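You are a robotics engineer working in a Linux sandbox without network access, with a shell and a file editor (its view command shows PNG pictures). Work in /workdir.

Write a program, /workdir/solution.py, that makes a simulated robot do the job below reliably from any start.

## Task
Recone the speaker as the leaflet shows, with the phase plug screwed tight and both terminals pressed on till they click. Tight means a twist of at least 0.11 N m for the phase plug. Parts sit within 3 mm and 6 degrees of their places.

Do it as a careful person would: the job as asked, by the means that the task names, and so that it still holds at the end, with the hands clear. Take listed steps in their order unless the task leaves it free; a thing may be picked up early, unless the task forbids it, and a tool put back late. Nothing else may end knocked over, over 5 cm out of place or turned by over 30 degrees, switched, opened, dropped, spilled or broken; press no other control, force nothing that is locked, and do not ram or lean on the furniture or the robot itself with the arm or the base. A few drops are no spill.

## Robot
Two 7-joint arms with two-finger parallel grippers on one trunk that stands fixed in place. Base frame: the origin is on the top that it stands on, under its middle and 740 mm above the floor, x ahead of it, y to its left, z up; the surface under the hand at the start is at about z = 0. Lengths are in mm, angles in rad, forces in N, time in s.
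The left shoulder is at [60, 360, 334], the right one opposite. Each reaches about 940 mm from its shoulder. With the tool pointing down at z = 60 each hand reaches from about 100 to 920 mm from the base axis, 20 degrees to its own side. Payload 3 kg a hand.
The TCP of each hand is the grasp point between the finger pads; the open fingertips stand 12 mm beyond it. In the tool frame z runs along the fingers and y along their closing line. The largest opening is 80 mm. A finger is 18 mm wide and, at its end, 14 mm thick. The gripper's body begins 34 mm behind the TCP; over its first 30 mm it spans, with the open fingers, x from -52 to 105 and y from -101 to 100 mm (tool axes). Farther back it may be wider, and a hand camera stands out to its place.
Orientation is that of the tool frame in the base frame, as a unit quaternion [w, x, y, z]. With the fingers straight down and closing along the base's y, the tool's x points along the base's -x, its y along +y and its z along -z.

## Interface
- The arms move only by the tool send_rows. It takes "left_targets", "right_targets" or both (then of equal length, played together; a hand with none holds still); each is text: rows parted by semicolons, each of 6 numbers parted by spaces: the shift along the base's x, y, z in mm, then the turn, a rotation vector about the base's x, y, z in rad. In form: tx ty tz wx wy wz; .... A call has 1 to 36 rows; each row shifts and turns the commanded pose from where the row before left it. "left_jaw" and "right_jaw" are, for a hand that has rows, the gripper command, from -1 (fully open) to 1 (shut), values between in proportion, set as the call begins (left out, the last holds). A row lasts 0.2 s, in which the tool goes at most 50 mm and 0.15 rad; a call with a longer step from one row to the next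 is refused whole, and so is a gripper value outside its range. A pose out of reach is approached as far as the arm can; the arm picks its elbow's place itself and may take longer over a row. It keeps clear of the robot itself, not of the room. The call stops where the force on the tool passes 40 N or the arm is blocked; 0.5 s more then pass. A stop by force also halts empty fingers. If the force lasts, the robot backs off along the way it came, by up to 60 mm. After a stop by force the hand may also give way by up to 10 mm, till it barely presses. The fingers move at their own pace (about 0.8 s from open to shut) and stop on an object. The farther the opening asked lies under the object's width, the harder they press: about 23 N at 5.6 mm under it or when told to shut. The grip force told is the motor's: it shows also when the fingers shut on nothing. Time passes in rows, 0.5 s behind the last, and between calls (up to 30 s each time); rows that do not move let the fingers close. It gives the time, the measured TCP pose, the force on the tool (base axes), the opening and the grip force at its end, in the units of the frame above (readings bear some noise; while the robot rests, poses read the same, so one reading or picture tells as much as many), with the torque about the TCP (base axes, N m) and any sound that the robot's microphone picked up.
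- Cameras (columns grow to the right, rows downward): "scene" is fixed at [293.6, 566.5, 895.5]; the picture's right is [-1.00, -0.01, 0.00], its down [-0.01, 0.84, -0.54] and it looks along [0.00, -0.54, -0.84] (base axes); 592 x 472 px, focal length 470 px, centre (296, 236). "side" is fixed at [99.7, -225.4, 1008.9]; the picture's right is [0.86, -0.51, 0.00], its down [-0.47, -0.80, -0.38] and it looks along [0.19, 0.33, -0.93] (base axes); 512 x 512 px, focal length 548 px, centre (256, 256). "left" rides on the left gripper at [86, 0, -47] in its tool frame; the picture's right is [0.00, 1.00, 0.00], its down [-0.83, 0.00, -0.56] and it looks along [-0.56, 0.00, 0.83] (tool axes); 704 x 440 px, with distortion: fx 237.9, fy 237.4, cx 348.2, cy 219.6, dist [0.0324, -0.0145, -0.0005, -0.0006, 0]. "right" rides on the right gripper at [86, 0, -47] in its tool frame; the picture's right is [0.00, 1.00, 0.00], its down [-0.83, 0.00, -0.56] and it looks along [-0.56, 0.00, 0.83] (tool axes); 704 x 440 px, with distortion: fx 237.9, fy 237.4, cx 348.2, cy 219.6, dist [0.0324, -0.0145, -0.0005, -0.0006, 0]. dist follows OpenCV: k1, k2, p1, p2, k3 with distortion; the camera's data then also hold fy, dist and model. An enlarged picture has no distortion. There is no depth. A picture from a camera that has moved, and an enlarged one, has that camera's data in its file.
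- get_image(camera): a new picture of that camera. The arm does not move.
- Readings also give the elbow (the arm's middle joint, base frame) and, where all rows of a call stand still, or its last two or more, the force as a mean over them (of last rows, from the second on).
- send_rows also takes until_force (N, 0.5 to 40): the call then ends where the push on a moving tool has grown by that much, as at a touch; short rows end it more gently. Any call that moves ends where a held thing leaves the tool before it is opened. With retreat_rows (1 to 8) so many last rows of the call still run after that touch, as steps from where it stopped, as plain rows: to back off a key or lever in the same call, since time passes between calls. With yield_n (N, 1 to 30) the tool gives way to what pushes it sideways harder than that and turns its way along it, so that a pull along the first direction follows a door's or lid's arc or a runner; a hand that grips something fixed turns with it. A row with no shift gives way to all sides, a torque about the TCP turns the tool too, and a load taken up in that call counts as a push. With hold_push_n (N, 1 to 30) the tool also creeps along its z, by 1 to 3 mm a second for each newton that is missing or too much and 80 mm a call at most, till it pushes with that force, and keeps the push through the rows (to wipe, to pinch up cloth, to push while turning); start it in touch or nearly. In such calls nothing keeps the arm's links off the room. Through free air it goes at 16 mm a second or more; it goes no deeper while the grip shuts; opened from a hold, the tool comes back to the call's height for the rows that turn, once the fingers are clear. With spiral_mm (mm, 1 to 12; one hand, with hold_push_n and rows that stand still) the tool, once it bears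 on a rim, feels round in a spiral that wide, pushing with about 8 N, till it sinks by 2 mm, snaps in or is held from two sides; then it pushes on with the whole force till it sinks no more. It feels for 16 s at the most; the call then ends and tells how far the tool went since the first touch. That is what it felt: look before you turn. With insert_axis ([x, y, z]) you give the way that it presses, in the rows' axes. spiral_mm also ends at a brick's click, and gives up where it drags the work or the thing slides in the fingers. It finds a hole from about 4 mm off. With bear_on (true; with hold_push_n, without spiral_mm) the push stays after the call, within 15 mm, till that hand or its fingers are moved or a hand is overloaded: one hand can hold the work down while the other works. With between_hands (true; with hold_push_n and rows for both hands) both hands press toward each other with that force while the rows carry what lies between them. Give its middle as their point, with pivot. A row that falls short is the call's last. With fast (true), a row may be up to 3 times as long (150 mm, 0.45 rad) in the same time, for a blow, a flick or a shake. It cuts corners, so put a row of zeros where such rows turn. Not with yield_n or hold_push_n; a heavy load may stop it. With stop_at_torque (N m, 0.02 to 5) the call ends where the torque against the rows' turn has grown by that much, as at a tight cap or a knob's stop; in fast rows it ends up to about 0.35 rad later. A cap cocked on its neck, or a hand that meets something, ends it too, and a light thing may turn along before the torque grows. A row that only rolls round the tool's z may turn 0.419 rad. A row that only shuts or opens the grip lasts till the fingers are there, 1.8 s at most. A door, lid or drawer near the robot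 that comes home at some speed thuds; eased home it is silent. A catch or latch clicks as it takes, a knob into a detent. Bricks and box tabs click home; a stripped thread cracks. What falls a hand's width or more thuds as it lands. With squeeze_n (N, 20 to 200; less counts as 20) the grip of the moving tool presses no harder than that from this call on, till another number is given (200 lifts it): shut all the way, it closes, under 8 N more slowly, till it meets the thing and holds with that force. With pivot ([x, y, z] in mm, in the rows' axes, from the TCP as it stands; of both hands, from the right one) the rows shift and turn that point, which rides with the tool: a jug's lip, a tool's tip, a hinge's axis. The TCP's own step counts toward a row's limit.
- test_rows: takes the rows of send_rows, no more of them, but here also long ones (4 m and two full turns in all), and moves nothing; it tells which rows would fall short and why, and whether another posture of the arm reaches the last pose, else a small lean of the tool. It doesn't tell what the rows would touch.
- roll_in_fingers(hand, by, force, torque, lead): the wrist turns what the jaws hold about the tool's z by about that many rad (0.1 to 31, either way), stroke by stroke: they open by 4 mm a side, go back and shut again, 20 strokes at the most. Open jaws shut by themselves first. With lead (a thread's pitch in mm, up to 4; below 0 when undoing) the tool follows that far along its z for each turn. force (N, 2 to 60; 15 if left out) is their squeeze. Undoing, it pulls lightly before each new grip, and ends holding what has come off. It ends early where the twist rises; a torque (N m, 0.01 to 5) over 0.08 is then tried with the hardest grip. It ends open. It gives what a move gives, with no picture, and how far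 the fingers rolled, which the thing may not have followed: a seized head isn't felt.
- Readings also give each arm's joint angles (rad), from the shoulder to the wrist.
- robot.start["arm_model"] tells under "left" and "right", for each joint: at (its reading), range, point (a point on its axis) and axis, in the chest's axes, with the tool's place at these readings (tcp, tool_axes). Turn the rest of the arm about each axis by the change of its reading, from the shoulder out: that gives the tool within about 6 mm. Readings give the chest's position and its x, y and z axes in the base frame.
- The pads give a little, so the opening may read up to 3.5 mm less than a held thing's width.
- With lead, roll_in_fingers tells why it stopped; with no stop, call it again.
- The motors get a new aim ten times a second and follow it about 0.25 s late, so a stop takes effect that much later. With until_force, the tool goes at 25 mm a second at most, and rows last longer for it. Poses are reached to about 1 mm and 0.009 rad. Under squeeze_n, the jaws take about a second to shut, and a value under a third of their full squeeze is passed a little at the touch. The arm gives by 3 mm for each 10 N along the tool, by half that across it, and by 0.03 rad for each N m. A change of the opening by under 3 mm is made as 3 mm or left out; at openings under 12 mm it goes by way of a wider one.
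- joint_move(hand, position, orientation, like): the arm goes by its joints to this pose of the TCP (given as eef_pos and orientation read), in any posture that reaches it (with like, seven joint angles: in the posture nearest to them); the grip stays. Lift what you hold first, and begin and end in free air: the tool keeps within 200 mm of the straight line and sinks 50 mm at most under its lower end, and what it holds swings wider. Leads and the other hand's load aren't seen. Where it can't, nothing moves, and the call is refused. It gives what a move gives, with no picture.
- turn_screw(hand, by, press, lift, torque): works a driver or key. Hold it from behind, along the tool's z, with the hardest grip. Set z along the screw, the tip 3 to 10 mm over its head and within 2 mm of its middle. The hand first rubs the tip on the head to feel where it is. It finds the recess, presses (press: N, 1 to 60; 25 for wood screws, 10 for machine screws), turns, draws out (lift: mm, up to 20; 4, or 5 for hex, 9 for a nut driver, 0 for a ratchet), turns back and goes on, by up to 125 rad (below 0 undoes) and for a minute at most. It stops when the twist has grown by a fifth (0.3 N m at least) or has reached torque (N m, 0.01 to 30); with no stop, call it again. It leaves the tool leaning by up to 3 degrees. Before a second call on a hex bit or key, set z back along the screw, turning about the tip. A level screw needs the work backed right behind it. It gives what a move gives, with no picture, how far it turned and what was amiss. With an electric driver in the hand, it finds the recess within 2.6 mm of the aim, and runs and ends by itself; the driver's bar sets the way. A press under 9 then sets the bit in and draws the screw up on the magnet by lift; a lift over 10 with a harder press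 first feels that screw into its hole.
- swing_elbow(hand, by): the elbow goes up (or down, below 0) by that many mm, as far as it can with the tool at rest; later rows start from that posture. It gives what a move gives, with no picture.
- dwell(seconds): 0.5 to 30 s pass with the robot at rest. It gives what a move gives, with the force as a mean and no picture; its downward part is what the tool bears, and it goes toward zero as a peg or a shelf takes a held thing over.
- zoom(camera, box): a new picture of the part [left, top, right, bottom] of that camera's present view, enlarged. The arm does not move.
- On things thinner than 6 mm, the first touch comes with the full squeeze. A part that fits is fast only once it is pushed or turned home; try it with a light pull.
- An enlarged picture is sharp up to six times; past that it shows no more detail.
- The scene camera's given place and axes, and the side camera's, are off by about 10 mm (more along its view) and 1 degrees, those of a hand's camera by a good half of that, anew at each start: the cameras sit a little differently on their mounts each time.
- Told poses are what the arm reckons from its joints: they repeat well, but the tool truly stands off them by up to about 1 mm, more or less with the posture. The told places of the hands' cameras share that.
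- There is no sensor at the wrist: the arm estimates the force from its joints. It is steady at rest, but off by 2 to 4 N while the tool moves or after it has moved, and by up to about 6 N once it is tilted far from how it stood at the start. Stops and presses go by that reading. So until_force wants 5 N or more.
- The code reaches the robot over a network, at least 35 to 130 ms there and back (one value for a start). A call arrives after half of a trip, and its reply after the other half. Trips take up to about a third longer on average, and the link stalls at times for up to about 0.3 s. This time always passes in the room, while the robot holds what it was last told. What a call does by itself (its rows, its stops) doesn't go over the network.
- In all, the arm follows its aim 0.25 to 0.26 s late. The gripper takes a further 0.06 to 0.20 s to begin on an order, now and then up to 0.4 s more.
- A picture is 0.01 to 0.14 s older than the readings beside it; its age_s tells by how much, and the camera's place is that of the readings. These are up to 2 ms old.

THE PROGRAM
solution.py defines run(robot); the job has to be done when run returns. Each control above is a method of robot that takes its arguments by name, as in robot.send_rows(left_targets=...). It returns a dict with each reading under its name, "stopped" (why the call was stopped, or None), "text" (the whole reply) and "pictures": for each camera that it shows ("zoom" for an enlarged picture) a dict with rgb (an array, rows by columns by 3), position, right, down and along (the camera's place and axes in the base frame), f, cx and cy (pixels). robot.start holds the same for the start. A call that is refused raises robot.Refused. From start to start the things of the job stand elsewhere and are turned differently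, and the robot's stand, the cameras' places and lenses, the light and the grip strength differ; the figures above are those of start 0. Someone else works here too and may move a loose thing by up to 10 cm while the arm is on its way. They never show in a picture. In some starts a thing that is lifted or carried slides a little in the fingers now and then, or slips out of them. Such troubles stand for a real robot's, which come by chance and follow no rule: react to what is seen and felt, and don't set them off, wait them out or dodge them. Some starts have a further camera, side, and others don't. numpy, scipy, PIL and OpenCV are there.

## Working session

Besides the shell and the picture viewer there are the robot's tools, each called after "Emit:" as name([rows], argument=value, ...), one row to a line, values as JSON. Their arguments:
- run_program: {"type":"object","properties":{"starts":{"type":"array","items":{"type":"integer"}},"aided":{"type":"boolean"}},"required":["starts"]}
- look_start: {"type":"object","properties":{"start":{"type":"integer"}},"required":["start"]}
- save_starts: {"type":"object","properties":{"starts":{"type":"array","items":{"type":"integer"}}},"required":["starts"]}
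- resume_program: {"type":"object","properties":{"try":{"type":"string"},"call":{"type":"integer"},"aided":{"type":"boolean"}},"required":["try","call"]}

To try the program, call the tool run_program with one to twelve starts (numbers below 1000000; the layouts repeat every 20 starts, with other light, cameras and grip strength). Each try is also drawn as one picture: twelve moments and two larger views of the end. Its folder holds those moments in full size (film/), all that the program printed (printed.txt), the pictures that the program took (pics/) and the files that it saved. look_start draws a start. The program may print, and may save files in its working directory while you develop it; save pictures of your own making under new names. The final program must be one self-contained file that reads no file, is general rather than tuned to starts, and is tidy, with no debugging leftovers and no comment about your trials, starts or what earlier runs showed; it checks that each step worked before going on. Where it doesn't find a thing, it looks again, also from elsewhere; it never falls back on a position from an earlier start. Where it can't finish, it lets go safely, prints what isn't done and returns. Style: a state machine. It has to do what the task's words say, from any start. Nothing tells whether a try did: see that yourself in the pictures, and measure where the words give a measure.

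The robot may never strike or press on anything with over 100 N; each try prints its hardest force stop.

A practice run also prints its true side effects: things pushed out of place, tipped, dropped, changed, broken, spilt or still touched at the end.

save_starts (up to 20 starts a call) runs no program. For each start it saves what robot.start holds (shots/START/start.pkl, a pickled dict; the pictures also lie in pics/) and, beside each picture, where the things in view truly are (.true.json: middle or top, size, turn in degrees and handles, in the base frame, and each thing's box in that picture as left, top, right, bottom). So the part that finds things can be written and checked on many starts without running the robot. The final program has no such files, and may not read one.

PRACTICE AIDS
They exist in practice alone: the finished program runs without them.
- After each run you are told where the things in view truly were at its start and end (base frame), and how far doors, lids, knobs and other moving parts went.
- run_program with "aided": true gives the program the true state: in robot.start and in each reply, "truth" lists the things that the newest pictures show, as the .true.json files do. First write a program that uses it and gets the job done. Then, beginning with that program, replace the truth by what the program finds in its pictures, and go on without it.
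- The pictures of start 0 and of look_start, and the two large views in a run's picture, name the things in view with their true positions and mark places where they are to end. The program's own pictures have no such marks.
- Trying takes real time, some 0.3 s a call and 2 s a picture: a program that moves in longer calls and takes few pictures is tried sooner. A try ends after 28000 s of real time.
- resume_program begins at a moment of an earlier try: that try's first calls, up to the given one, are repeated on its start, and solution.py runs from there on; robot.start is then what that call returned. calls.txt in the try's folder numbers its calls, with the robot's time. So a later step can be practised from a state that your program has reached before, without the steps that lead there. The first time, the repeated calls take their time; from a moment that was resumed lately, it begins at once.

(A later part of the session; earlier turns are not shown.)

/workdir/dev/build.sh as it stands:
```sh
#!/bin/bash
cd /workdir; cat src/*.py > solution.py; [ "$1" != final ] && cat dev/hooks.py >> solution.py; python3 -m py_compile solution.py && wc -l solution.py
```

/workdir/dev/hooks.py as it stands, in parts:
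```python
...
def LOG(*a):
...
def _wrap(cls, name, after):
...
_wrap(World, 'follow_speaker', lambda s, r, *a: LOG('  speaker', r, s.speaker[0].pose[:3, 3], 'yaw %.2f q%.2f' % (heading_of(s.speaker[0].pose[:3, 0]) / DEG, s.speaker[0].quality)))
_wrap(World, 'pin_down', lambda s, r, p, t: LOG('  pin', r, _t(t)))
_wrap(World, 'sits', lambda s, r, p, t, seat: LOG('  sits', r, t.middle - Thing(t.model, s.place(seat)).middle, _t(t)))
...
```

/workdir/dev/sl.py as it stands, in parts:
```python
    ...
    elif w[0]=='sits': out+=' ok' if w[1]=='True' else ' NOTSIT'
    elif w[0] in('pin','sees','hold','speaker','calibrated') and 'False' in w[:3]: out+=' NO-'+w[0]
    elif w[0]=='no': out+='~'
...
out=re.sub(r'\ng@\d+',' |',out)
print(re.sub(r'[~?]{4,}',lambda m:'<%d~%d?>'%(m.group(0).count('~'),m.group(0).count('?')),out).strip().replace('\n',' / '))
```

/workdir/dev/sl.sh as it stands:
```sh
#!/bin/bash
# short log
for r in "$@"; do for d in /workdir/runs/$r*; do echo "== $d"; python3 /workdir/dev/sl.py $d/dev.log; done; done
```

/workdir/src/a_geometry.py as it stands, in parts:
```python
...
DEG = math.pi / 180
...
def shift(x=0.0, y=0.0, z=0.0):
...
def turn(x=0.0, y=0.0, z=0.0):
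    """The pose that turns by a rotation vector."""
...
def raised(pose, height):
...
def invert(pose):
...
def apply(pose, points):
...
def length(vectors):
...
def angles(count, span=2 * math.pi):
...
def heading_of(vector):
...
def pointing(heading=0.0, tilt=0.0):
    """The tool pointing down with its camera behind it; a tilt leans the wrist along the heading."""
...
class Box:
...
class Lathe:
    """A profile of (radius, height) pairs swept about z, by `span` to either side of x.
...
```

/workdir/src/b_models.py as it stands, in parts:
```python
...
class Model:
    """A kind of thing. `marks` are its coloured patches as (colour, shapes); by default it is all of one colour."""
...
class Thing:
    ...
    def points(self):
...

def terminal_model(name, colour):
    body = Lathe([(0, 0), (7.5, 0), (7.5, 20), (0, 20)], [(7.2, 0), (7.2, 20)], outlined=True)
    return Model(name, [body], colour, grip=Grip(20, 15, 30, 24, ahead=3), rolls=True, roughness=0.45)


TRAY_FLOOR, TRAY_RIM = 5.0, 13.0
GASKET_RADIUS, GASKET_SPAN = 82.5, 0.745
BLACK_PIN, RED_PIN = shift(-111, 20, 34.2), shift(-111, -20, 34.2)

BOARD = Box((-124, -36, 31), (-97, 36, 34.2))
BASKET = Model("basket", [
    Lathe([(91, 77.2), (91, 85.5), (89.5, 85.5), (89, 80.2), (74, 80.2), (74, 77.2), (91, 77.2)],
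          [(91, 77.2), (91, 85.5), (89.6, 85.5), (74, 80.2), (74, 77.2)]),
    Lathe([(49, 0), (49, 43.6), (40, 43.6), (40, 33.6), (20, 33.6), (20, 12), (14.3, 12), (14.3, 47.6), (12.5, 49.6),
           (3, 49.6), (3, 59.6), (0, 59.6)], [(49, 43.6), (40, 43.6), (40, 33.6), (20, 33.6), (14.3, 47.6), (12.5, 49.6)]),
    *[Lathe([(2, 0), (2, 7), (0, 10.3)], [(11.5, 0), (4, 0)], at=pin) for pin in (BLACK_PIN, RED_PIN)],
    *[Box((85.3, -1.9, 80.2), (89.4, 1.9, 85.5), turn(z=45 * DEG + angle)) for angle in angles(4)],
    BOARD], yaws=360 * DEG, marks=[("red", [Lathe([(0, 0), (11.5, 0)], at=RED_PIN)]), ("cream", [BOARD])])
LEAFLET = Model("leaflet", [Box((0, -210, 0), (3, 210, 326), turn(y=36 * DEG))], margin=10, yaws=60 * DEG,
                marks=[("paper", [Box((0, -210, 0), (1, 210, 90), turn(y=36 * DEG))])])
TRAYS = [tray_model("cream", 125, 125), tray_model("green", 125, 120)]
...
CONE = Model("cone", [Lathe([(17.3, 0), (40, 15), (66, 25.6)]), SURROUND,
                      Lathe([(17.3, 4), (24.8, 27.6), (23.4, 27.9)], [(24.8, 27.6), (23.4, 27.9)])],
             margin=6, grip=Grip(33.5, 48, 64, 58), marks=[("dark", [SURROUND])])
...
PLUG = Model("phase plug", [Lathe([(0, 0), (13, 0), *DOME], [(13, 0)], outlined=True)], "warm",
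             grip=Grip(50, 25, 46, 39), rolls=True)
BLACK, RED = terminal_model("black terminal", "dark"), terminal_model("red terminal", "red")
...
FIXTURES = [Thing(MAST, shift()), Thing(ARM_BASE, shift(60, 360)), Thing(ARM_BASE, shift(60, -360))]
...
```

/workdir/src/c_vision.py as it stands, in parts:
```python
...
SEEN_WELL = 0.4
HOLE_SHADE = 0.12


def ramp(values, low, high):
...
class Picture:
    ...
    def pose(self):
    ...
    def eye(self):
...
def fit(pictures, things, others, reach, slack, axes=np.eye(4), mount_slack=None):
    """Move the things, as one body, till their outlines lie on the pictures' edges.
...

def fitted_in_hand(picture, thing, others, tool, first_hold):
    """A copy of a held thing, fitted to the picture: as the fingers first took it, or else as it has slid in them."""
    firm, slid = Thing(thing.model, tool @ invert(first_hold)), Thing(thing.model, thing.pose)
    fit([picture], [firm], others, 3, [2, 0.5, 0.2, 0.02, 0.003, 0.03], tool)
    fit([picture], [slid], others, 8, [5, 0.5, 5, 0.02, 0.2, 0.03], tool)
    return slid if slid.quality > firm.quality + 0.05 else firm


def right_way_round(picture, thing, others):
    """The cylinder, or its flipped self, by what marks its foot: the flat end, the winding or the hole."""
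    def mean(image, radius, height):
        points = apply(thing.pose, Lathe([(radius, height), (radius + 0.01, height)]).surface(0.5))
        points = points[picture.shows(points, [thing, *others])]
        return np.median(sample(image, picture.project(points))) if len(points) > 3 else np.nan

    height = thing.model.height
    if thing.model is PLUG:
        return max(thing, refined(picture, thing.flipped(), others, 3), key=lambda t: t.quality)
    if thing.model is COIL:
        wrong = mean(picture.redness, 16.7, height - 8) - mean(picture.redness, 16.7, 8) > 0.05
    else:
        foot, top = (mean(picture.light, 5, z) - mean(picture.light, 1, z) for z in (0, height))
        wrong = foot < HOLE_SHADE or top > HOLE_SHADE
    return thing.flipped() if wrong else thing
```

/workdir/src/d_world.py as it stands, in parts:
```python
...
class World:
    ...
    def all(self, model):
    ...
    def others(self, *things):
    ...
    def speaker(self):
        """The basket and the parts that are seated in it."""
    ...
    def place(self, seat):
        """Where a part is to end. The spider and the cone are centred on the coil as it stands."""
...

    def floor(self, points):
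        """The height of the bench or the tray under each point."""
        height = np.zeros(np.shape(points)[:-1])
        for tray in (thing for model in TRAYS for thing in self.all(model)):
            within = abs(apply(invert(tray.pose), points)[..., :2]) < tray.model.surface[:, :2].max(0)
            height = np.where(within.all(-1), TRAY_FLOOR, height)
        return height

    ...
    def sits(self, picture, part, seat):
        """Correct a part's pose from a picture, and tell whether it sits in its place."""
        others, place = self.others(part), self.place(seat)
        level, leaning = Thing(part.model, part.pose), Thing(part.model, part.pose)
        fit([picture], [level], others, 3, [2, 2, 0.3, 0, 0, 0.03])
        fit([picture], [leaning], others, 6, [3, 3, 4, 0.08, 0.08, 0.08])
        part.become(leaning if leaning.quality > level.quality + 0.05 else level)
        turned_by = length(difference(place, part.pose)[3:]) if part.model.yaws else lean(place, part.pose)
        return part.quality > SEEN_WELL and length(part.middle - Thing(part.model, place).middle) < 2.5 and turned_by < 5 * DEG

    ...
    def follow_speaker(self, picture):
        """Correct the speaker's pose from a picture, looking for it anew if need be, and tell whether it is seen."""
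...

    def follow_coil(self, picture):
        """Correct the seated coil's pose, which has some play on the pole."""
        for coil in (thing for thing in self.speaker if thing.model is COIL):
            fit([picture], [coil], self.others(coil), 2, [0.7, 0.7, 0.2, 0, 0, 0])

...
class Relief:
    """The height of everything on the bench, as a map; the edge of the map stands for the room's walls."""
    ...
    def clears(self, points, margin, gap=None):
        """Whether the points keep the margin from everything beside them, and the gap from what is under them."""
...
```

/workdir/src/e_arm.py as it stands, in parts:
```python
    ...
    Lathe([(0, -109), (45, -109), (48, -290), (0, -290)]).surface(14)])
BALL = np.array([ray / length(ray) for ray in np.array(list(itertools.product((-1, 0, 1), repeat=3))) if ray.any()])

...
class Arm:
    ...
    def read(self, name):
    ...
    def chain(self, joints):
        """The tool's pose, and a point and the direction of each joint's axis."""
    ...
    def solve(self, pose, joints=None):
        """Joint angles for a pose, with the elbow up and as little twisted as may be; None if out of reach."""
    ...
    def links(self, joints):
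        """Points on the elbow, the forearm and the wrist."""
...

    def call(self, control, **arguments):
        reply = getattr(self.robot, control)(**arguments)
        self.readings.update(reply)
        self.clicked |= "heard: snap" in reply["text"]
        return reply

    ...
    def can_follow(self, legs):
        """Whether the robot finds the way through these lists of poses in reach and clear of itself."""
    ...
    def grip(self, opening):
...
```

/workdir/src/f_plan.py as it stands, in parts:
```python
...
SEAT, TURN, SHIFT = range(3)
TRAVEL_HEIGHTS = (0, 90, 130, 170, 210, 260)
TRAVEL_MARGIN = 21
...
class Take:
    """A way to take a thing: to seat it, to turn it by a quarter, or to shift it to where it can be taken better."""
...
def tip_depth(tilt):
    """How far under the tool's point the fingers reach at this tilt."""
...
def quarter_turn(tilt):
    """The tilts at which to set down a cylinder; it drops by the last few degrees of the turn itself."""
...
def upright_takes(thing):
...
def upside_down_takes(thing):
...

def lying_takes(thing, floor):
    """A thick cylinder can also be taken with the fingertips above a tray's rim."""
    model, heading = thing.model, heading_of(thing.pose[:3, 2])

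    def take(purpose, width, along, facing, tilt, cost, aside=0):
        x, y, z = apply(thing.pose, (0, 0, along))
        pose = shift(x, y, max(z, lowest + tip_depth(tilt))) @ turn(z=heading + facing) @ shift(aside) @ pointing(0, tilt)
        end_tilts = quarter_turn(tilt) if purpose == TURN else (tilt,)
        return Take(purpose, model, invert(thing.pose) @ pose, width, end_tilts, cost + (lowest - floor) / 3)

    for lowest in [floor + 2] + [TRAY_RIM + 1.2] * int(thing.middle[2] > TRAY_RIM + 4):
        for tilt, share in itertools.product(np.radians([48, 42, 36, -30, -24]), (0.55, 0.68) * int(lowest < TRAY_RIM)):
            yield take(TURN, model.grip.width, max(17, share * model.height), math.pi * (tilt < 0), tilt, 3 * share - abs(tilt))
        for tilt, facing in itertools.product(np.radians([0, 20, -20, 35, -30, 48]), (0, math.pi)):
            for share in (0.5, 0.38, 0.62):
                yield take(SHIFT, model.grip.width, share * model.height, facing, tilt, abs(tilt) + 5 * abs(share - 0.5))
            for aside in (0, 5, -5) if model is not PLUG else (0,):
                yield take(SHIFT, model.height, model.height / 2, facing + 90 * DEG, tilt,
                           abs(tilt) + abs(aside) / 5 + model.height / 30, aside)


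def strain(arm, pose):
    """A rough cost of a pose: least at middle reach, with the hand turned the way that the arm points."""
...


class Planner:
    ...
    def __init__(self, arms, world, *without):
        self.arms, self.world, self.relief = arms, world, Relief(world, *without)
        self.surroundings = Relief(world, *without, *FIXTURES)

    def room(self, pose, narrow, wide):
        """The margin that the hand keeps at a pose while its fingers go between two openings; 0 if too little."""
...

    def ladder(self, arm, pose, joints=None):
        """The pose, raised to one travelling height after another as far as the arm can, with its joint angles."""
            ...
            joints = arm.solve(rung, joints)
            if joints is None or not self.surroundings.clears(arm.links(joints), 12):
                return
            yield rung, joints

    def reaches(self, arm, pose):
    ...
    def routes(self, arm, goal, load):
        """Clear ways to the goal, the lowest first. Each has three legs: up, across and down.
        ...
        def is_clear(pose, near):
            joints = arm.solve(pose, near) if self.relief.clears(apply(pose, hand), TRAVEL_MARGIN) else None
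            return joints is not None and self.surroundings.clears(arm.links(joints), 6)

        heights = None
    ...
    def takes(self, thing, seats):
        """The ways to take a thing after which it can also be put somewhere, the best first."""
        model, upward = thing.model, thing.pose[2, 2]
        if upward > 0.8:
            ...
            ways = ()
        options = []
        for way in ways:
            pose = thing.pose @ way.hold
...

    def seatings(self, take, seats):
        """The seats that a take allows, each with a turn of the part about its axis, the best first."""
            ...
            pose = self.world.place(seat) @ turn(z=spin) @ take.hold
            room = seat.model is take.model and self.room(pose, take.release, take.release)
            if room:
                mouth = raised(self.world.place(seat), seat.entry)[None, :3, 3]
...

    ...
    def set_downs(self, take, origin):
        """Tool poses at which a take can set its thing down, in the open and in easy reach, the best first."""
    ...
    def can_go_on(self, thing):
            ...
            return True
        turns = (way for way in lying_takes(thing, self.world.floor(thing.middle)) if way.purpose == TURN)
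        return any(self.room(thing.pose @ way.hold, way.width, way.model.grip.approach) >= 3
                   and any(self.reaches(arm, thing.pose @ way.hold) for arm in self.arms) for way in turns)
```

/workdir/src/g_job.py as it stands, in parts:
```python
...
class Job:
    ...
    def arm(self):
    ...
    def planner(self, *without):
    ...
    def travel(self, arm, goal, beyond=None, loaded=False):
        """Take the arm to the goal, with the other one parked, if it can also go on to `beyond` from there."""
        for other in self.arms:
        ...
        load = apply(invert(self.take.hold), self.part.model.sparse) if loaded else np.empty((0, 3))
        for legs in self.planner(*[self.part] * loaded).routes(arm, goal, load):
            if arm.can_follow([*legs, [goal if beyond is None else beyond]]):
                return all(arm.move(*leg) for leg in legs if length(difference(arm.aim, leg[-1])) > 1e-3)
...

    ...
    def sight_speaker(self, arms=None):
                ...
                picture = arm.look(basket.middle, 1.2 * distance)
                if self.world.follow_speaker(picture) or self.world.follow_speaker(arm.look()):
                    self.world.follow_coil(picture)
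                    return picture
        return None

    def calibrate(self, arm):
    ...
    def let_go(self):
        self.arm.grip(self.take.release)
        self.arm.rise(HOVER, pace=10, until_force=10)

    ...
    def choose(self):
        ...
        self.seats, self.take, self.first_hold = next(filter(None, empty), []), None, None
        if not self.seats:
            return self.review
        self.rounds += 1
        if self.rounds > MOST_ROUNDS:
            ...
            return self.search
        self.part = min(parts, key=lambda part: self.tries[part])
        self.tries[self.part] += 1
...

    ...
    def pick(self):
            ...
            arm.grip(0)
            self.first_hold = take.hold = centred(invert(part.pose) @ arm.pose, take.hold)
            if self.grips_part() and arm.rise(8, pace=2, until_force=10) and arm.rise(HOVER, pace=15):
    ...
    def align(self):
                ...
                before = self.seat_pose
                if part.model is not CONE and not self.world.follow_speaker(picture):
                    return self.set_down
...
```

View /workdir/v/m.png

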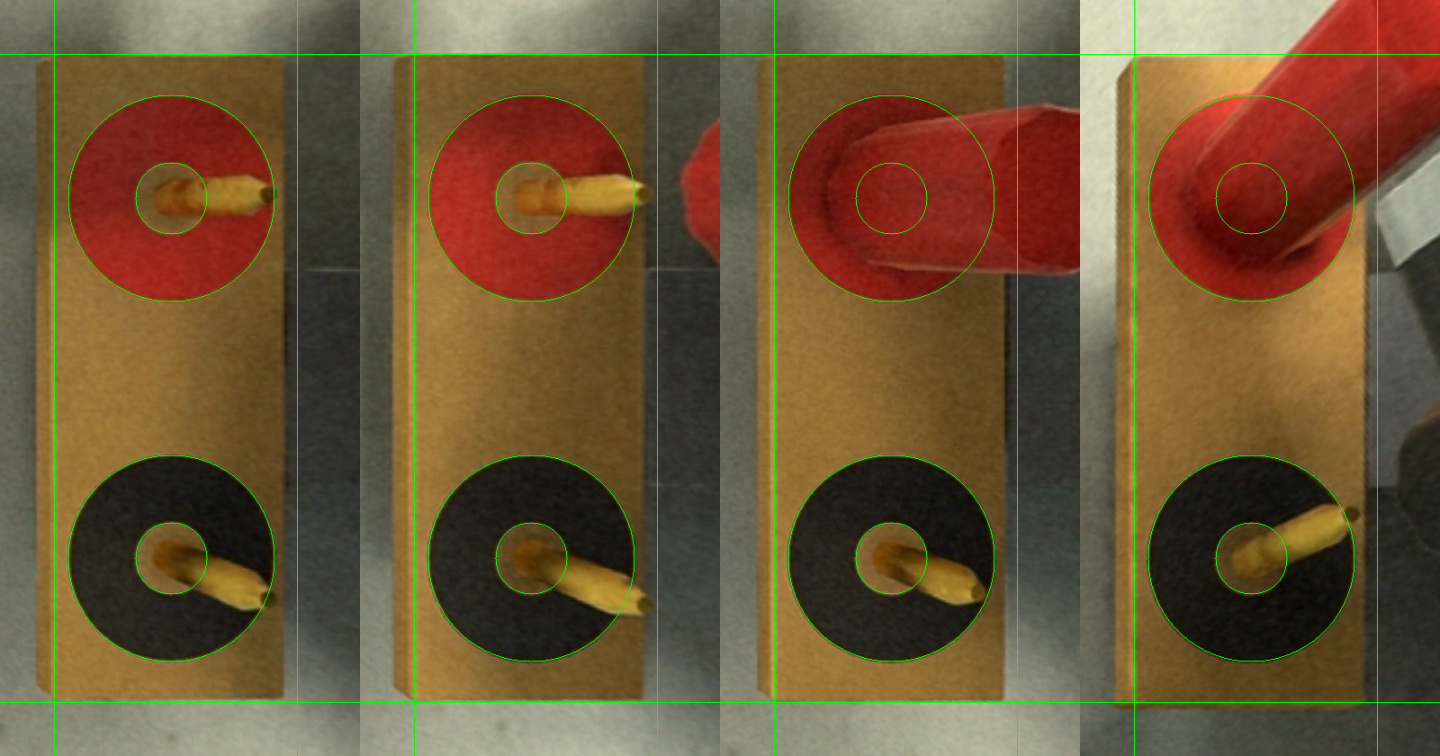

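```bash
cd /workdir && cat > dev/ed.py <<'E'
def sub(f,a,b):
    s=open(f).read(); assert s.count(a)==1,(f,a,s.count(a)); open(f,'w').write(s.replace(a,b))
def between(f,a,b,new):
    s=open(f).read(); i=s.index(a); j=s.index(b,i) if b else len(s); open(f,'w').write(s[:i]+new+s[j:])
A,B,V,W,R,P,G=['/workdir/src/%s.py'%n for n in 'a_geometry b_models c_vision d_world e_arm f_plan g_job'.split()]
H='/workdir/dev/hooks.py'
E
python3 - <<'E'
exec(open('dev/ed.py').read())
between(B,'BLACK_PIN, RED_PIN =','BASKET = ','''BOARD_AT = shift(-111, 0, 34.2)
BLACK_PIN, RED_PIN = BOARD_AT @ shift(y=20), BOARD_AT @ shift(y=-20)

BOARD = Model("terminal board", board_shapes(np.eye(4)))
''')
between(B,'    *[Lathe([(2, 0), (2, 7), (0, 10.3)]','LEAFLET =','''    *[Box((85.3, -1.9, 80.2), (89.4, 1.9, 85.5), turn(z=45 * DEG + angle)) for angle in angles(4)],
    *board_shapes(BOARD_AT),
], yaws=360 * DEG, marks=[("red", [Lathe([(0, 0), (11.5, 0)], at=RED_PIN)]), ("cream", board_shapes(BOARD_AT)[:1])])
''')
sub(B,'def terminal_model','''def board_shapes(at):
    pins = [Lathe([(2, 0), (2, 7), (0, 10.3)], [(11.5, 0), (4, 0)], at=at @ shift(y=y)) for y in (20, -20)]
    return [Box((-12.5, -35.6, -3), (12.5, 35.6, 0), at), *pins]


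def terminal_model''')
sub(W,'''    def follow_coil''','''    def follow_board(self, picture):
        """Correct the speaker's pose by its terminal board alone, and tell whether that is seen."""
        board = Thing(BOARD, self.speaker[0].pose @ BOARD_AT)
        before = board.pose
        seen = fit([picture], [board], self.others(self.speaker[0]), 3, [3, 3, 0.3, 0, 0, 0.01]) > 1.5 * SEEN_WELL
        for thing in self.speaker * int(seen):
            thing.pose = board.pose @ invert(before) @ thing.pose
        return seen

    def follow_seat(self, picture, seat):
        """Correct the speaker's pose by what shows a seat best, and tell whether that is seen."""
        if seat.model in (BLACK, RED):
            return self.follow_board(picture) or self.follow_speaker(picture) and self.follow_board(picture)
        return self.follow_speaker(picture)

    def follow_coil''')
sub(W,'leaning.quality > level.quality + 0.05','leaning.quality > level.quality + 0.12')
sub(W,'''    def floor(self''','''    def lies_on_speaker(self, thing):
        return thing.middle[2] > 40 and length((thing.middle - self.speaker[0].middle)[:2]) < BASKET.radius

    def floor(self''')
between(V,'def fitted_in_hand','def right_way_round','''def fitted_in_hand(picture, thing, others, tool, first_hold):
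    """A copy of a held thing, fitted to the picture: as the fingers first took it, or else as it has slid in them."""
    def fitted(pose, slack, handicap):
        trial = Thing(thing.model, pose)
        fit([picture], [trial], others, 3.5, slack, tool)
        return trial.quality - handicap, trial

    firm, loose = [2, 0.5, 0.2, 0.02, 0.003, 0.04], [4, 0.5, 3, 0.02, 0.1, 0.06]
    trials = [fitted(tool @ invert(first_hold), firm, 0), fitted(thing.pose, firm, 0.02)]
    trials += [fitted(tool @ shift(x, 0, z) @ turn(y=tilt * DEG) @ invert(tool) @ thing.pose, loose, 0.08) for x, z, tilt in SLIDES]
    return max(trials, key=lambda trial: trial[0])[1]


''')
sub(V,'HOLE_SHADE = 0.12\n','HOLE_SHADE = 0.12\nSLIDES = [(0, 0, 0), (5, 0, 0), (-5, 0, 0), (0, 5, 0), (0, -4, 0), (0, 0, 9), (0, 0, -9)]\n')
sub(R,'BALL = np','''HAND_CORE = [(0, 71, -52), (0, -71, -52), (67, 0, -60), (0, 45, -10), (0, -45, -10), (0, 0, -120), (0, 0, -210)]
MAST_CORE = np.linspace((-30, 0, 0), (-30, 0, 700), 30)
BALL = np''')
sub(R,'''    def call(self''','''    def keeps_off_robot(self, joints):
        """Whether the hand and the wrist stay as far from the mast and the other arm's shoulder as the robot wants."""
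        tool, pivots, _ = self.chain(joints)
        core = np.vstack([apply(tool, HAND_CORE), pivots[5]])[:, None]
        other = self.shoulder * (1, -1, 1)
        posts = np.vstack([np.linspace(other * (1, 1, 0), other, 12), np.linspace(other - (0, 75, 0), other + (0, 75, 0), 7)])
        return length(core - posts).min() > 132 and length(core - MAST_CORE).min() > 75

    def call(self''')
sub(P,'if joints is None or not self.surroundings.clears(arm.links(joints), 12):','if not self.allows(arm, joints, 12):')
sub(P,'''            joints = arm.solve(pose, near) if self.relief.clears(apply(pose, hand), TRAVEL_MARGIN) else None
            return joints is not None and self.surroundings.clears(arm.links(joints), 6)
''','''            return self.relief.clears(apply(pose, hand), TRAVEL_MARGIN) and self.allows(arm, arm.solve(pose, near), 6)
''')
sub(P,'''    def ladder(self''','''    def allows(self, arm, joints, margin):
        return joints is not None and arm.keeps_off_robot(joints) and self.surroundings.clears(arm.links(joints), margin)

    def ladder(self''')
sub(G,'''        """Take the arm to the goal, with the other one parked, if it can also go on to `beyond` from there."""''','''        """Take the arm to the goal, with the other one parked, if it can also go to `beyond` and back up from there."""''')
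sub(G,'''        for legs in self.planner(*[self.part] * loaded).routes(arm, goal, load):
            if arm.can_follow([*legs, [goal if beyond is None else beyond]]):''','''        onward = [] if beyond is None else [beyond, goal, raised(goal, max(0, TRAVEL_HEIGHTS[2] - goal[2, 3]))]
        for legs in self.planner(*[self.part] * loaded).routes(arm, goal, load):
            if arm.can_follow([*legs, onward]):''')
sub(G,'key=lambda part: self.tries[part])','key=lambda part: self.tries[part] - 3 * self.world.lies_on_speaker(part))')
sub(G,'if part.model is not CONE and not self.world.follow_speaker(picture):','if part.model is not CONE and not self.world.follow_seat(picture, seat):')
sub(G,'''        world.follow_speaker(picture)
        sits = world.sits(picture, part, seat)
        if self.fastened if seat.rest else sits:
            world.seated[seat], self.rounds = part, 0
''','''        world.follow_seat(picture, seat)
        if self.fastened:
            part.pose = world.place(seat)
        if self.fastened or world.sits(picture, part, seat) and not seat.rest:
            world.seated[seat], self.rounds = part, 0
''')
sub(G,'''        if not self.seats:
            return self.review
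''','''        if not self.seats:
            return self.review
''')
sub(P,'''            room = seat.model is take.model and self.room(pose, take.release, take.release)
''','''            room = seat.model is take.model and self.is_vacant(seat) and self.room(pose, take.release, take.release)
''')
sub(P,'''    def seatings(self''','''    def is_vacant(self, seat):
        middle = Thing(seat.model, self.world.place(seat)).middle
        return all(length(thing.middle - middle) > 25 for thing in self.world.loose(seat.model) if thing not in self.without)

    def seatings(self''')
sub(P,'''self.arms, self.world, self.relief = arms, world, Relief(world, *without)
        self.surroundings = Relief(world, *without, *FIXTURES)''','''self.arms, self.world, self.without = arms, world, without
        self.relief, self.surroundings = Relief(world, *without), Relief(world, *without, *FIXTURES)''')
sub(H,"_wrap(World, 'pin_down'","_wrap(World, 'follow_board', lambda s, r, *a: LOG('  board', r, s.speaker[0].pose[:3, 3], 'yaw %.2f' % (heading_of(s.speaker[0].pose[:3, 0]) / DEG)))\n_wrap(World, 'pin_down'")
sub('dev/sl.py',"'speaker',","'speaker','board',")
sub('dev/sl.py',"print(re.sub","out=re.sub(r' Sl ca\\[-?[01]\\.\\d\\] ok| Sr ca\\[-?[01]\\.\\d\\] ok',lambda m:' '+m.group(0)[2].upper(),out)\nprint(re.sub")
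E
dev/build.sh; time python3 dev/p_off.py "range(20)" | cut -c1-330
```

```text
1704 solution.py
0 0 7s pha Xr(228 295 h98 t-20) r6 | pha Tr(288 267 h60 t-24) r6 | red Tl(109 -102 h-2 t42) r6 | bla Xl(277 -111 h-36 t35) r3 | bla Tl(316 -144 h-60 t-24) r6
0 1 6s pha Xr(228 295 h98 t-20) r6 | pha Tr(292 273 h-120 t-30) r6 | red Xl(102 -102 h-2 t0) r6 | red Tl(346 -174 h-60 t-24) r6 | bla Tl(283 -115 h-36 t48) r3
1 0 7s pha Xr(246 360 h165 t0) r6 | pha Tr(293 268 h150 t-24) r6 | red Xl(246 -145 h179 t20) r6 | red Tl(326 -147 h-150 t-24) r6 | bla Xl(169 -210 h-166 t0) r6 | bla Tl(324 -156 h-60 t42) r6
1 1 5s pha Xr(246 360 h165 t-0) r6 | pha Tr(287 270 h0 t-24) r6 | red Xl(246 -145 h179 t20) r6 | red Tl(314 -154 h-150 t48) r3 | bla Tl(176 -208 h-166 t-24) r6
2 0 4s red NONE | bla Tl(205 -135 h-115 t-30) r3
2 1 4s red Tl(279 -77 h-103 t48) r3 | bla Xl(202 -141 h-25 t-0) r6 | bla Tl(314 -154 h-150 t42) r3
3 0 6s pha Xr(255 354 h66 t-0) r6 | pha Tl(296 280 h60 t42) r6 | red Tl(191 -176 h-16 t42) r3 | bla Tl(267 -158 h-23 t42) r6
3 1 5s pha Xr(255 354 h66 t0) r6 | pha Tr(288 267 h60 t-24) r6 | red Tl(177 -172 h164 t42) r6 | bla Tl(255 -152 h157 t48) r6
4 0 6s pha Tr(266 361 h131 t-30) r6 | red Xl(125 -106 h-71 t0) r6 | red Tl(314 -154 h-150 t42) r6 | bla Tl(111 -137 h-77 t-24) r6
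4 1 5s pha Xr(264 364 h131 t-30) r6 | pha Tr(293 272 h30 t36) r3 | red Tl(132 -104 h19 t42) r6 | bla Xl(113 -144 h-77 t0) r6 | bla Tl(323 -156 h-60 t42) r6
5 0 7s pha Tl(269 337 h29 t42) r6 | red Xl(254 -164 h-15 t-20) r1.5 | red Tl(316 -144 h-60 t-24) r6 | bla Xl(175 -133 h-23 t0) r6 | bla Tl(316 -144 h-60 t-24) r6
5 1 5s pha Xr(266 335 h29 t-0) r6 | pha Tr(288 267 h60 t-24) r6 | red Tl(259 -165 h-15 t48) r3 | bla Tl(181 -136 h157 t-24) r6
6 0 5s red Tl(159 -109 h-106 t-30) r6 | bla Xl(134 -210 h-123 t-20) r6 | bla Tl(326 -147 h-150 t-24) r6
6 1 5s red Xl(157 -116 h-106 t0) r6 | red Tl(324 -156 h-60 t42) r6 | bla Xl(134 -210 h-123 t-20) r6 | bla Tl(314 -154 h-150 t42) r6
7 0 5s red Tl(125 -151 h168 t42) r6 | bla Xl(170 -210 h-131 t-0) r6 | bla Tl(356 -147 h-150 t-24) r3
7 1 4s red Tl(139 -153 h-12 t42) r6 | bla Xl(170 -210 h-131 t-0) r6 | bla Tl(344 -154 h-150 t42) r6
8 0 6s pha Xr(239 337 h174 t0) r6 | pha Tr(287 270 h0 t-24) r6 | red Tl(166 -179 h-165 t-24) r1.5 | bla Tl(264 -129 h-64 t-30) r1.5
8 1 5s pha Xr(239 337 h174 t0) r6 | pha Tr(293 268 h150 t-24) r6 | red Xl(159 -181 h-165 t0) r6 | red Tl(354 -186 h-60 t42) r6 | bla Tl(270 -141 h-64 t48) r3
9 0 4s gas Xl(262 -294 h-47 t-20) r1.5 | red Xl(115 -112 h-81 t0) r6 | red Tl(314 -154 h-150 t48) r3 | bla NONE
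9 1 3s red Tl(122 -111 h9 t42) r6 | bla NONE
10 0 4s red Tl(154 -113 h-153 t-24) r3 | bla Xl(195 -102 h-36 t35) r1.5 | bla Tl(314 -153 h-150 t42) r6
10 1 4s red Xl(148 -116 h-153 t0) r6 | red Tl(324 -156 h-60 t42) r6 | bla Xl(195 -102 h-36 t35) r1.5 | bla Tl(326 -146 h-150 t-24) r6
11 0 6s red Tl(125 -97 h-116 t-30) r3 | bla Xl(149 -138 h-95 t0) r3 | bla Tl(294 -156 h-60 t42) r6 | bla Xl(288 -147 h-60 t20) r6
11 1 6s red Xl(122 -103 h-26 t-0) r6 | red Xl(290 -150 h-150 t-0) r6 | red Tl(354 -156 h-60 t42) r6 | bla Tl(150 -131 h-95 t-24) r3 | bla Xl(288 -147 h-60 t20) r6
12 0 5s pha Xr(245 319 h160 t-0) r6 | pha Tr(293 268 h150 t-24) r6 | red Xl(119 -90 h-8 t0) r6 | red Tl(316 -144 h-60 t-24) r6 | bla Tl(164 -151 h163 t42) r6
12 1 5s pha Xr(245 319 h160 t0) r6 | pha Tr(287 270 h0 t-24) r6 | red Tl(126 -91 h-8 t42) r6 | bla Tl(178 -155 h-17 t42) r3
13 0 6s pha Tr(262 220 h3 t36) r6 | red Xl(206 -207 h1 t-0) r3 | red Tl(283 -240 h0 t-24) r6 | bla Tl(181 -277 h-169 t-24) r6
13 1 6s pha Xr(259 220 h3 t0) r6 | pha Tr(293 148 h150 t-24) r3 | red Xl(206 -207 h1 t-0) r3 | red Tl(296 -237 h-150 t-24) r6 | bla Xl(176 -278 h-169 t-20) r6 | bla Tl(294 -246 h120 t-30) r6
14 0 6s pha Tr(260 252 h-50 t36) r3 | red Tl(155 -112 h170 t42) r1.5 | bla Tl(259 -125 h174 t-30) r3
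14 1 5s pha Xr(253 261 h130 t0) r6 | pha Tr(322 243 h60 t36) r3 | red Tl(169 -114 h170 t-30) r3 | bla Xl(252 -124 h174 t48) r6 | bla Tl(323 -156 h-60 t42) r6
15 0 7s pha Xr(204 266 h157 t-0) r6 | pha Tr(262 213 h60 t42) r3 | red Xl(140 -152 h-164 t0) r6 | red Tl(264 -186 h-60 t42) r6 | bla Xl(41 -138 h-39 t-0) r6 | bla Tl(260 -187 h-90 t42) r6
15 1 5s pha Xr(204 266 h157 t-0) r6 | pha Tr(258 207 h60 t-24) r3 | red Tl(147 -150 h16 t42) r3 | bla Xl(41 -138 h-39 t0) r6 | bla Tl(264 -186 h-60 t42) r6
16 0 8s red Xl(202 -95 h168 t20) r3 | red Tl(266 -146 h-150 t-24) r6 | bla Xl(126 -115 h-18 t-0) r6 | bla Tl(256 -144 h-60 t-24) r6 | bla Xl(259 -147 h-75 t20) r6
16 1 7s red Xl(202 -95 h168 t20) r3 | red Tl(253 -150 h-180 t42) r3 | bla Tl(133 -117 h-18 t42) r3 | bla Xl(259 -147 h-75 t20) r6
17 0 6s red Tl(174 -118 h-54 t42) r1.5 | bla Tl(191 -162 h131 t42) r6
17 1 5s red Tl(166 -106 h126 t48) r1.5 | bla Tl(201 -172 h131 t-30) r3
18 0 6s red Tl(130 -98 h-66 t42) r3 | bla Xl(157 -187 h-112 t0) r6 | bla Tl(323 -156 h-60 t42) r6
18 1 4s red Tr(124 -86 h114 t42) r3 | bla Tl(160 -181 h-112 t-30) r6
19 0 6s red Xl(260 -207 h-126 t20) r6 | red Tl(316 -234 h-60 t-24) r6 | bla Xl(108 -190 h-137 t-20) r6 | bla Tl(294 -246 h120 t-30) r6
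19 1 5s red Xl(260 -207 h-126 t20) r6 | red Tr(323 -246 h-60 t42) r6 | bla Tl(113 -185 h-137 t-30) r6
real	3m38.449s
user	6m0.871s
sys	0m8.162s
```

```bash
cd /workdir && python3 - <<'E'
exec(open('dev/ed.py').read())
between(P,'def lying_takes','def strain','''def over_lying(thing, along, facing, tilt, lowest, aside=0):
    """The hold that has the tool over a lying cylinder's axis, with the fingertips no lower than `lowest`."""
    x, y, z = apply(thing.pose, (0, 0, along))
    pose = shift(x, y, max(z, lowest + tip_depth(tilt))) @ turn(z=heading_of(thing.pose[:3, 2]) + facing)
    return invert(thing.pose) @ pose @ shift(aside) @ pointing(0, tilt)


def standing_up_takes(thing, floor):
    model = thing.model
    for tilt, share in itertools.product(np.radians([48, 42, 36, -30, -24]), (0.55, 0.68)):
        hold = over_lying(thing, max(17, share * model.height), math.pi * (tilt < 0), tilt, floor + 2)
        yield Take(TURN, model, hold, model.grip.width, quarter_turn(tilt), 3 * share - abs(tilt))


def shifting_takes(thing, floor):
    """A lying cylinder is best shifted by its sides or its ends; if need be askew, or from above a tray's rim."""
    model, top = thing.model, thing.points[:, 2].max()
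    for facing, tilt, aside, lowest in itertools.product(
            angles(16), np.radians([0, 20, -20, 35, -30, 48]), (0, 5, -5), (floor + 2, TRAY_RIM + 1.2)):
        sin, cos = abs(math.sin(facing)), abs(math.cos(facing))
        by_ends, askew = cos < 0.1, min(sin, cos) > 0.1
        deep_enough = lowest < (top - 5 if by_ends and model is not PLUG else top - model.radius - 3)
        if deep_enough and not (askew and sin > 0.5 and model.height > 30):
            width = model.height if by_ends else model.grip.width * cos + sin * min(model.height, 24)
            cost = abs(tilt) + abs(aside) / 6 + (lowest - floor) / 6 + 4 * askew + by_ends * model.height / 30
            yield Take(SHIFT, model, over_lying(thing, model.height / 2, facing, tilt, lowest, aside), width, (tilt,), cost)


''')
between(P,'        model, upward = thing.model','        options = []\n        for way','''        model, upward, floor = thing.model, thing.pose[2, 2], self.world.floor(thing.middle)
        if upward > 0.8 or not model.rolls:
            ways = upright_takes(thing)
        elif upward < -0.8:
            ways = upside_down_takes(thing)
        else:
            ways = itertools.chain(standing_up_takes(thing, floor), shifting_takes(thing, floor))
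''')
between(P,'        options = []\n        for way','    def is_vacant','''        for _, alike in itertools.groupby(sorted(ways, key=lambda way: way.purpose), lambda way: way.purpose):
            options = []
            for way in alike:
                pose, wide = thing.pose @ way.hold, min(80, way.width + model.grip.approach - model.grip.width)
                for opening, penalty in ((wide, 0), (way.release, 1), (way.width + 5, 3)):
                    room = self.room(pose, way.width, opening)
                    options += [replace(way, arm=arm, opening=opening, cost=way.cost + penalty + 6 / room + strain(arm, pose))
                                for arm in self.arms if room]
                    if room >= 3:
                        break
            for take in sorted(options, key=lambda option: option.cost):
                if self.reaches(take.arm, thing.pose @ take.hold):
                    ends = self.seatings(take, seats) if take.purpose == SEAT else self.set_downs(take, thing.middle)
                    if next(ends, None) is not None:
                        yield take

''')
sub(P,'''        turns = (way for way in lying_takes(thing, self.world.floor(thing.middle)) if way.purpose == TURN)
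''','''        turns = standing_up_takes(thing, self.world.floor(thing.middle))
''')
sub(G,'''            self.first_hold = take.hold = centred''','''            if take.purpose == SHIFT and arm.read("opening") > 8:
                take.width = arm.read("opening")
            self.first_hold = take.hold = centred''')
sub(G,'''        self.arm.grip(self.take.release)
''','''        self.arm.grip(self.take.opening if self.first_hold is None else self.take.release)
''')
E
dev/build.sh; time python3 dev/p_off.py "[2,9,10,15,5]" | cut -c1-330
```

```text
1716 solution.py
2 0 5s bla Tl(205 -135 h-115 t-30) r3 | red Xl(280 -75 h-103 t35) r1.5 | red Tl(316 -144 h-60 t-24) r6
2 1 4s bla Xl(202 -141 h-25 t-0) r6 | bla Tl(314 -154 h-150 t42) r3 | red Tl(279 -77 h-103 t48) r3
9 0 6s gas Sr(452 -246 h90 t0) r1.5 | gas Xl(262 -294 h-47 t-20) r1.5 | bla Xl(247 -97 h-144 t20) r6 | bla Tl(326 -146 h-150 t-24) r6 | red Xl(115 -112 h-81 t0) r6 | red Tl(314 -154 h-150 t48) r3
9 1 4s bla Xl(247 -97 h-144 t20) r6 | bla Tl(314 -154 h-150 t48) r3 | red Tl(122 -111 h9 t42) r6
10 0 5s bla Xl(199 -105 h9 t20) r6 | bla Tl(313 -148 h-15 t-24) r6 | red Tl(154 -113 h-153 t-24) r3
10 1 4s bla Xl(199 -105 h9 t20) r6 | bla Tl(327 -152 h-15 t42) r6 | red Xl(148 -116 h-153 t0) r6 | red Tl(324 -156 h-60 t42) r6
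15 0 7s pha Xr(204 266 h157 t-0) r6 | pha Tr(262 213 h60 t42) r3 | bla Xl(41 -138 h-39 t-0) r6 | bla Tl(260 -187 h-90 t42) r6 | red Xl(140 -152 h-164 t0) r6 | red Tl(264 -186 h-60 t42) r6
15 1 5s pha Xr(204 266 h157 t-0) r6 | pha Tr(258 207 h60 t-24) r3 | bla Xl(41 -138 h-39 t0) r6 | bla Tl(264 -186 h-60 t42) r6 | red Tl(147 -150 h16 t42) r3
5 0 6s pha Tl(269 337 h29 t42) r6 | bla Xl(175 -133 h-23 t0) r6 | bla Tl(346 -144 h-60 t-24) r6 | red Xl(252 -163 h-105 t0) r6 | red Tl(314 -154 h-150 t42) r3
5 1 4s pha Xr(266 335 h29 t-0) r6 | pha Tr(288 267 h60 t-24) r6 | bla Tl(181 -136 h157 t-24) r6 | red Tl(259 -165 h-15 t48) r3
real	0m50.510s
user	1m27.559s
sys	0m2.030s
```

Emit:
run_program(starts=[15,9,2,0], aided=true)

```text
start 15: the program ran to its end; ended at 893 s after 517 calls; force stops 0; side effects: none; picture: runs/024_start15/film.png
truly, at the start (base frame, mm): voice coil middle [224.0, 172.0, 30.0], turned -84.0 degrees; yellow spider middle [369.0, -169.0, 11.0], turned -94.0 degrees; paper cone middle [321.0, 282.0, 20.0], turned -84.0 degrees; cork gasket middle [389.0, -286.0, 11.0], turned -94.0 degrees; cork gasket middle [335.0, -282.0, 11.0], turned -94.0 degrees; cork gasket middle [281.0, -279.0, 11.0], turned -94.0 degrees; cork gasket middle [227.0, -275.0, 11.0], turned -94.0 degrees; phase plug middle [204.0, 266.0, 18.0], turned 67.0 degrees; red terminal middle [140.0, -152.0, 8.0], turned 106.0 degrees; black terminal middle [41.0, -138.0, 8.0], turned 51.0 degrees; recone leaflet middle [561.0, 26.0, 133.0], turned -91.0 degrees; cream parts tray middle [305.0, -226.0, 7.0], turned -94.0 degrees; speaker basket middle [290.0, 15.0, 43.0], turned -90.0 degrees
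truly, at the end (base frame, mm): voice coil middle [307.0, 15.0, 37.0], turned -105.0 degrees; yellow spider middle [307.0, 14.0, 50.0], turned -117.0 degrees; paper cone middle [307.0, 13.0, 71.0], turned -105.0 degrees; cork gasket middle [379.0, 14.0, 88.0], turned -90.0 degrees; cork gasket middle [307.0, 86.0, 88.0], turned 0.0 degrees; cork gasket middle [235.0, 14.0, 88.0], turned 90.0 degrees; cork gasket middle [307.0, -58.0, 88.0], turned -180.0 degrees; phase plug middle [307.0, 15.0, 82.0], turned 25.0 degrees; red terminal middle [196.0, -5.0, 44.0], turned -46.0 degrees; black terminal middle [196.0, 35.0, 44.0], turned -83.0 degrees; red grille cloth middle [386.0, 507.0, 21.0], its own corners [[403.0, 596.0, 1.0], [467.0, 500.0, 1.0], [287.0, 453.0, 1.0], [317.0, 501.0, 37.0]], 23% lying open; cream parts tray middle [305.0, -226.0, 7.0], turned -94.0 degrees
fault

start 9: the program ran to its end; ended at 846 s after 501 calls; force stops 0; side effects: none; picture: runs/024_start9/film.png
truly, at the start (base frame, mm): voice coil middle [269.0, 228.0, 30.0], turned -87.0 degrees; yellow spider middle [415.0, -130.0, 11.0], turned -90.0 degrees; paper cone middle [371.0, 333.0, 20.0], turned -87.0 degrees; cork gasket middle [442.0, -246.0, 11.0], turned -90.0 degrees; cork gasket middle [388.0, -245.0, 11.0], turned -90.0 degrees; cork gasket middle [334.0, -245.0, 11.0], turned -90.0 degrees; cork gasket middle [252.0, -256.0, 11.0], turned 105.0 degrees; phase plug middle [259.0, 297.0, 36.0], turned -87.0 degrees; red terminal middle [115.0, -112.0, 8.0], turned 99.0 degrees; black terminal middle [247.0, -97.0, 13.0], turned -144.0 degrees; recone leaflet middle [600.0, 32.0, 133.0], turned -90.0 degrees; cream parts tray middle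 [355.0, -191.0, 7.0], turned -90.0 degrees; green parts tray middle [350.0, 314.0, 9.0], turned -87.0 degrees; speaker basket middle [340.0, 65.0, 43.0], turned -90.0 degrees; red grille cloth middle [436.0, 557.0, 21.0], its own corners [[453.0, 646.0, 1.0], [517.0, 549.0, 1.0], [337.0, 503.0, 1.0], [368.0, 551.0, 37.0]], 23% lying open
truly, at the end (base frame, mm): voice coil middle [358.0, 65.0, 37.0], turned -106.0 degrees; yellow spider middle [358.0, 65.0, 50.0], turned -90.0 degrees; paper cone middle [358.0, 65.0, 71.0], turned -97.0 degrees; cork gasket middle [358.0, -7.0, 88.0], turned 180.0 degrees; cork gasket middle [430.0, 65.0, 88.0], turned -90.0 degrees; cork gasket middle [358.0, 137.0, 88.0], turned 0.0 degrees; cork gasket middle [286.0, 65.0, 88.0], turned 90.0 degrees; phase plug middle [357.0, 65.0, 82.0], turned -83.0 degrees; red terminal middle [246.0, 45.0, 44.0], turned -43.0 degrees; black terminal middle [247.0, -97.0, 13.0], turned -145.0 degrees; red grille cloth middle [436.0, 557.0, 21.0], its own corners [[453.0, 646.0, 1.0], [517.0, 549.0, 1.0], [337.0, 503.0, 1.0], [368.0, 551.0, 37.0]], 23% lying open; green parts tray middle [350.0, 314.0, 9.0], turned -87.0 degrees; cream parts tray middle [354.0, -191.0, 7.0], turned -91.0 degrees
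fault
Not done: black terminal

start 2: the program ran to its end; ended at 928 s after 603 calls; force stops 0; side effects: none; picture: runs/024_start2/film.png
truly, at the start (base frame, mm): voice coil middle [260.0, 228.0, 30.0], turned -90.0 degrees; yellow spider middle [422.0, -112.0, 11.0], turned -88.0 degrees; paper cone middle [367.0, 328.0, 20.0], turned -90.0 degrees; cork gasket middle [453.0, -227.0, 11.0], turned -88.0 degrees; cork gasket middle [399.0, -229.0, 11.0], turned -88.0 degrees; cork gasket middle [345.0, -230.0, 11.0], turned -88.0 degrees; cork gasket middle [291.0, -232.0, 11.0], turned -88.0 degrees; phase plug middle [253.0, 298.0, 36.0], turned -90.0 degrees; red terminal middle [281.0, -70.0, 13.0], turned -13.0 degrees; black terminal middle [202.0, -141.0, 8.0], turned -25.0 degrees; cream parts tray middle [363.0, -176.0, 7.0], turned -88.0 degrees; recone leaflet middle [605.0, 79.0, 133.0], turned -90.0 degrees; speaker basket middle [340.0, 65.0, 43.0], turned -90.0 degrees; green parts tray middle [345.0, 310.0, 9.0], turned -90.0 degrees
truly, at the end (base frame, mm): voice coil middle [357.0, 67.0, 37.0], turned -109.0 degrees; yellow spider middle [357.0, 67.0, 50.0], turned -108.0 degrees; paper cone middle [358.0, 67.0, 71.0], turned -100.0 degrees; cork gasket middle [358.0, -6.0, 88.0], turned 180.0 degrees; cork gasket middle [429.0, 67.0, 88.0], turned -90.0 degrees; cork gasket middle [286.0, 66.0, 88.0], turned 90.0 degrees; cork gasket middle [357.0, 139.0, 88.0], turned 0.0 degrees; phase plug middle [357.0, 66.0, 82.0], turned -77.0 degrees; red terminal middle [246.0, 45.0, 44.0], turned -34.0 degrees; black terminal middle [246.0, 85.0, 44.0], turned -58.0 degrees; red grille cloth middle [436.0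, 557.0, 21.0], its own corners [[453.0, 646.0, 1.0], [517.0, 550.0, 1.0], [337.0, 503.0, 1.0], [367.0, 551.0, 37.0]], 23% lying open; green parts tray middle [345.0, 310.0, 9.0], turned -90.0 degrees; cream parts tray middle [363.0, -176.0, 7.0], turned -88.0 degrees; recone leaflet middle [605.0, 79.0, 133.0], turned -90.0 degrees

start 0: the program ran to its end; ended at 849 s after 525 calls; force stops 0; side effects: none; picture: runs/024_start0/film.png
truly, at the start (base frame, mm): voice coil middle [250.0, 218.0, 30.0], turned -88.0 degrees; yellow spider middle [423.0, -151.0, 11.0], turned -100.0 degrees; paper cone middle [354.0, 321.0, 20.0], turned -88.0 degrees; cork gasket middle [430.0, -271.0, 11.0], turned -100.0 degrees; cork gasket middle [377.0, -261.0, 11.0], turned -100.0 degrees; cork gasket middle [323.0, -252.0, 11.0], turned -100.0 degrees; cork gasket middle [270.0, -242.0, 11.0], turned -100.0 degrees; phase plug middle [228.0, 295.0, 18.0], turned -82.0 degrees; red terminal middle [102.0, -102.0, 8.0], turned -92.0 degrees; black terminal middle [277.0, -111.0, 13.0], turned 54.0 degrees; recone leaflet middle [610.0, 75.0, 133.0], turned -90.0 degrees; speaker basket middle [340.0, 65.0, 43.0], turned -90.0 degrees; cream parts tray middle [353.0, -202.0, 7.0], turned -100.0 degrees; green parts tray middle [333.0, 302.0, 9.0], turned -88.0 degrees
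truly, at the end (base frame, mm): voice coil middle [356.0, 66.0, 37.0], turned -108.0 degrees; yellow spider middle [356.0, 66.0, 50.0], turned -75.0 degrees; paper cone middle [356.0, 66.0, 71.0], turned -87.0 degrees; cork gasket middle [358.0, -7.0, 88.0], turned -179.0 degrees; cork gasket middle [429.0, 68.0, 88.0], turned -89.0 degrees; cork gasket middle [284.0, 65.0, 88.0], turned 91.0 degrees; cork gasket middle [355.0, 137.0, 88.0], turned 1.0 degrees; phase plug middle [357.0, 66.0, 82.0], turned -27.0 degrees; red terminal middle [246.0, 43.0, 44.0], turned -86.0 degrees; black terminal middle [245.0, 83.0, 44.0], turned -52.0 degrees; red grille cloth middle [436.0, 557.0, 21.0], its own corners [[453.0, 646.0, 1.0], [517.0, 549.0, 1.0], [337.0, 503.0, 1.0], [368.0, 551.0, 37.0]], 23% lying open; cream parts tray middle [353.0, -202.0, 7.0], turned -100.0 degrees; green parts tray middle [333.0, 302.0, 9.0], turned -88.0 degrees
```

```bash
cd /workdir && dev/sl.sh 024 | cut -c1-1300; grep -h -A14 Traceback runs/024_start15/dev.log | tail -8
```

```text
== /workdir/runs/024_start0
vc@77 R / s@129 R / c@162 R | L ; Sl NO-sees ; L ; R ; L / pp@387 Xr down rel ; Tr down rel ; Sr ca[0.6] scr[-4.2!] / bt@616 Tl down rel ; Sl ca[-0.5] pr[-2.0!] / rt@717 Xl down rel ; Tl down rel ; Sl ca[-0.5] pr[-1.5!] REVIEW ok ok ok ok FINISH
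== /workdir/runs/024_start15
vc@82 R / s@135 L / c@178 R | L ; L ; L ; L / pp@401 Xr down rel ; Tr down rel ; Sr ca[0.1] scr[-3.3!] / bt@631 / Traceback (most recent call last): / File "solution.py", line 1707, in run / File "solution.py", line 1465, in inspect / File "solution.py", line 1350, in go_to_see / File "solution.py", line 1663, in g / File "solution.py", line 1336, in travel / File "solution.py", line 1688, in _cf / IndexError: list index out of range / rt@639 Tl down rel ; Sl ca[-0.1] pr[-1.5!] / bt@732~ {80.1 None ["left hand out of reach, approached as far as the arm can: row 13 (row 13: the}~~~ Xl down rel ; Tl down rel ; Sl ca[-0.5] pr[-2.1!] REVIEW ok ok ok ok FINISH
== /workdir/runs/024_start2
vc@75 R / s@129 L / c@170 R | L ; Sl NO-sees ; L ; R ; L / pp@397<2~5?> Sr ca[0.1] scr[-5.0!] / bt@562 Xl down rel ; Tl down rel ; Sl c down rel ; Sl c down rel ; Sl c down rel ; Sl c down rel ; Sl c down rel ; Sl ca[-1.0] pr[-2.3!] / rt@821 Tl down rel ; Sl ca[1.0] pr[-2.3!] REVIEW ok ok ok ok FINISH
== /workdir/runs/024_start9
vc@75 R / s@129 L / c@169 R | L ; Xl down<10~0?> rel ;<12~0?> ;~ R ; L ; L / pp@424 NO-pin SEARCH / Traceback (most recent call last): / File "solution.py", line 1707, in run / File "solution.py", line 1453, in search / File "solution.py", line 1350, in go_to_see / File "solution.py", line 1663, in g / File "solution.py", line 1336, in travel / File "solution.py", line 1688, in _cf / IndexError: list index out of range SEARCH ;? Sr ca[-0.6] scr[-4.4!] / bt@657 / rt@671 Tl down rel ; Sl ca[-0.3] pr[-1.5!] / bt@763 ; ; ; ; ; ; ; ; ; ; ; ; ; GIVE_UP FINISH
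  File "solution.py", line 1350, in go_to_see
    if self.travel(arm, pose):
       ~~~~~~~~~~~^^^^^^^^^^^
  File "solution.py", line 1663, in g
    r = f(self, *a, **k); after(self, r, *a, **k); return r
  File "solution.py", line 1336, in travel
    if arm.can_follow([*legs, onward]):
       ~~~~~~~~~~~~~~^^^^^^^^^^^^^^^^^
```

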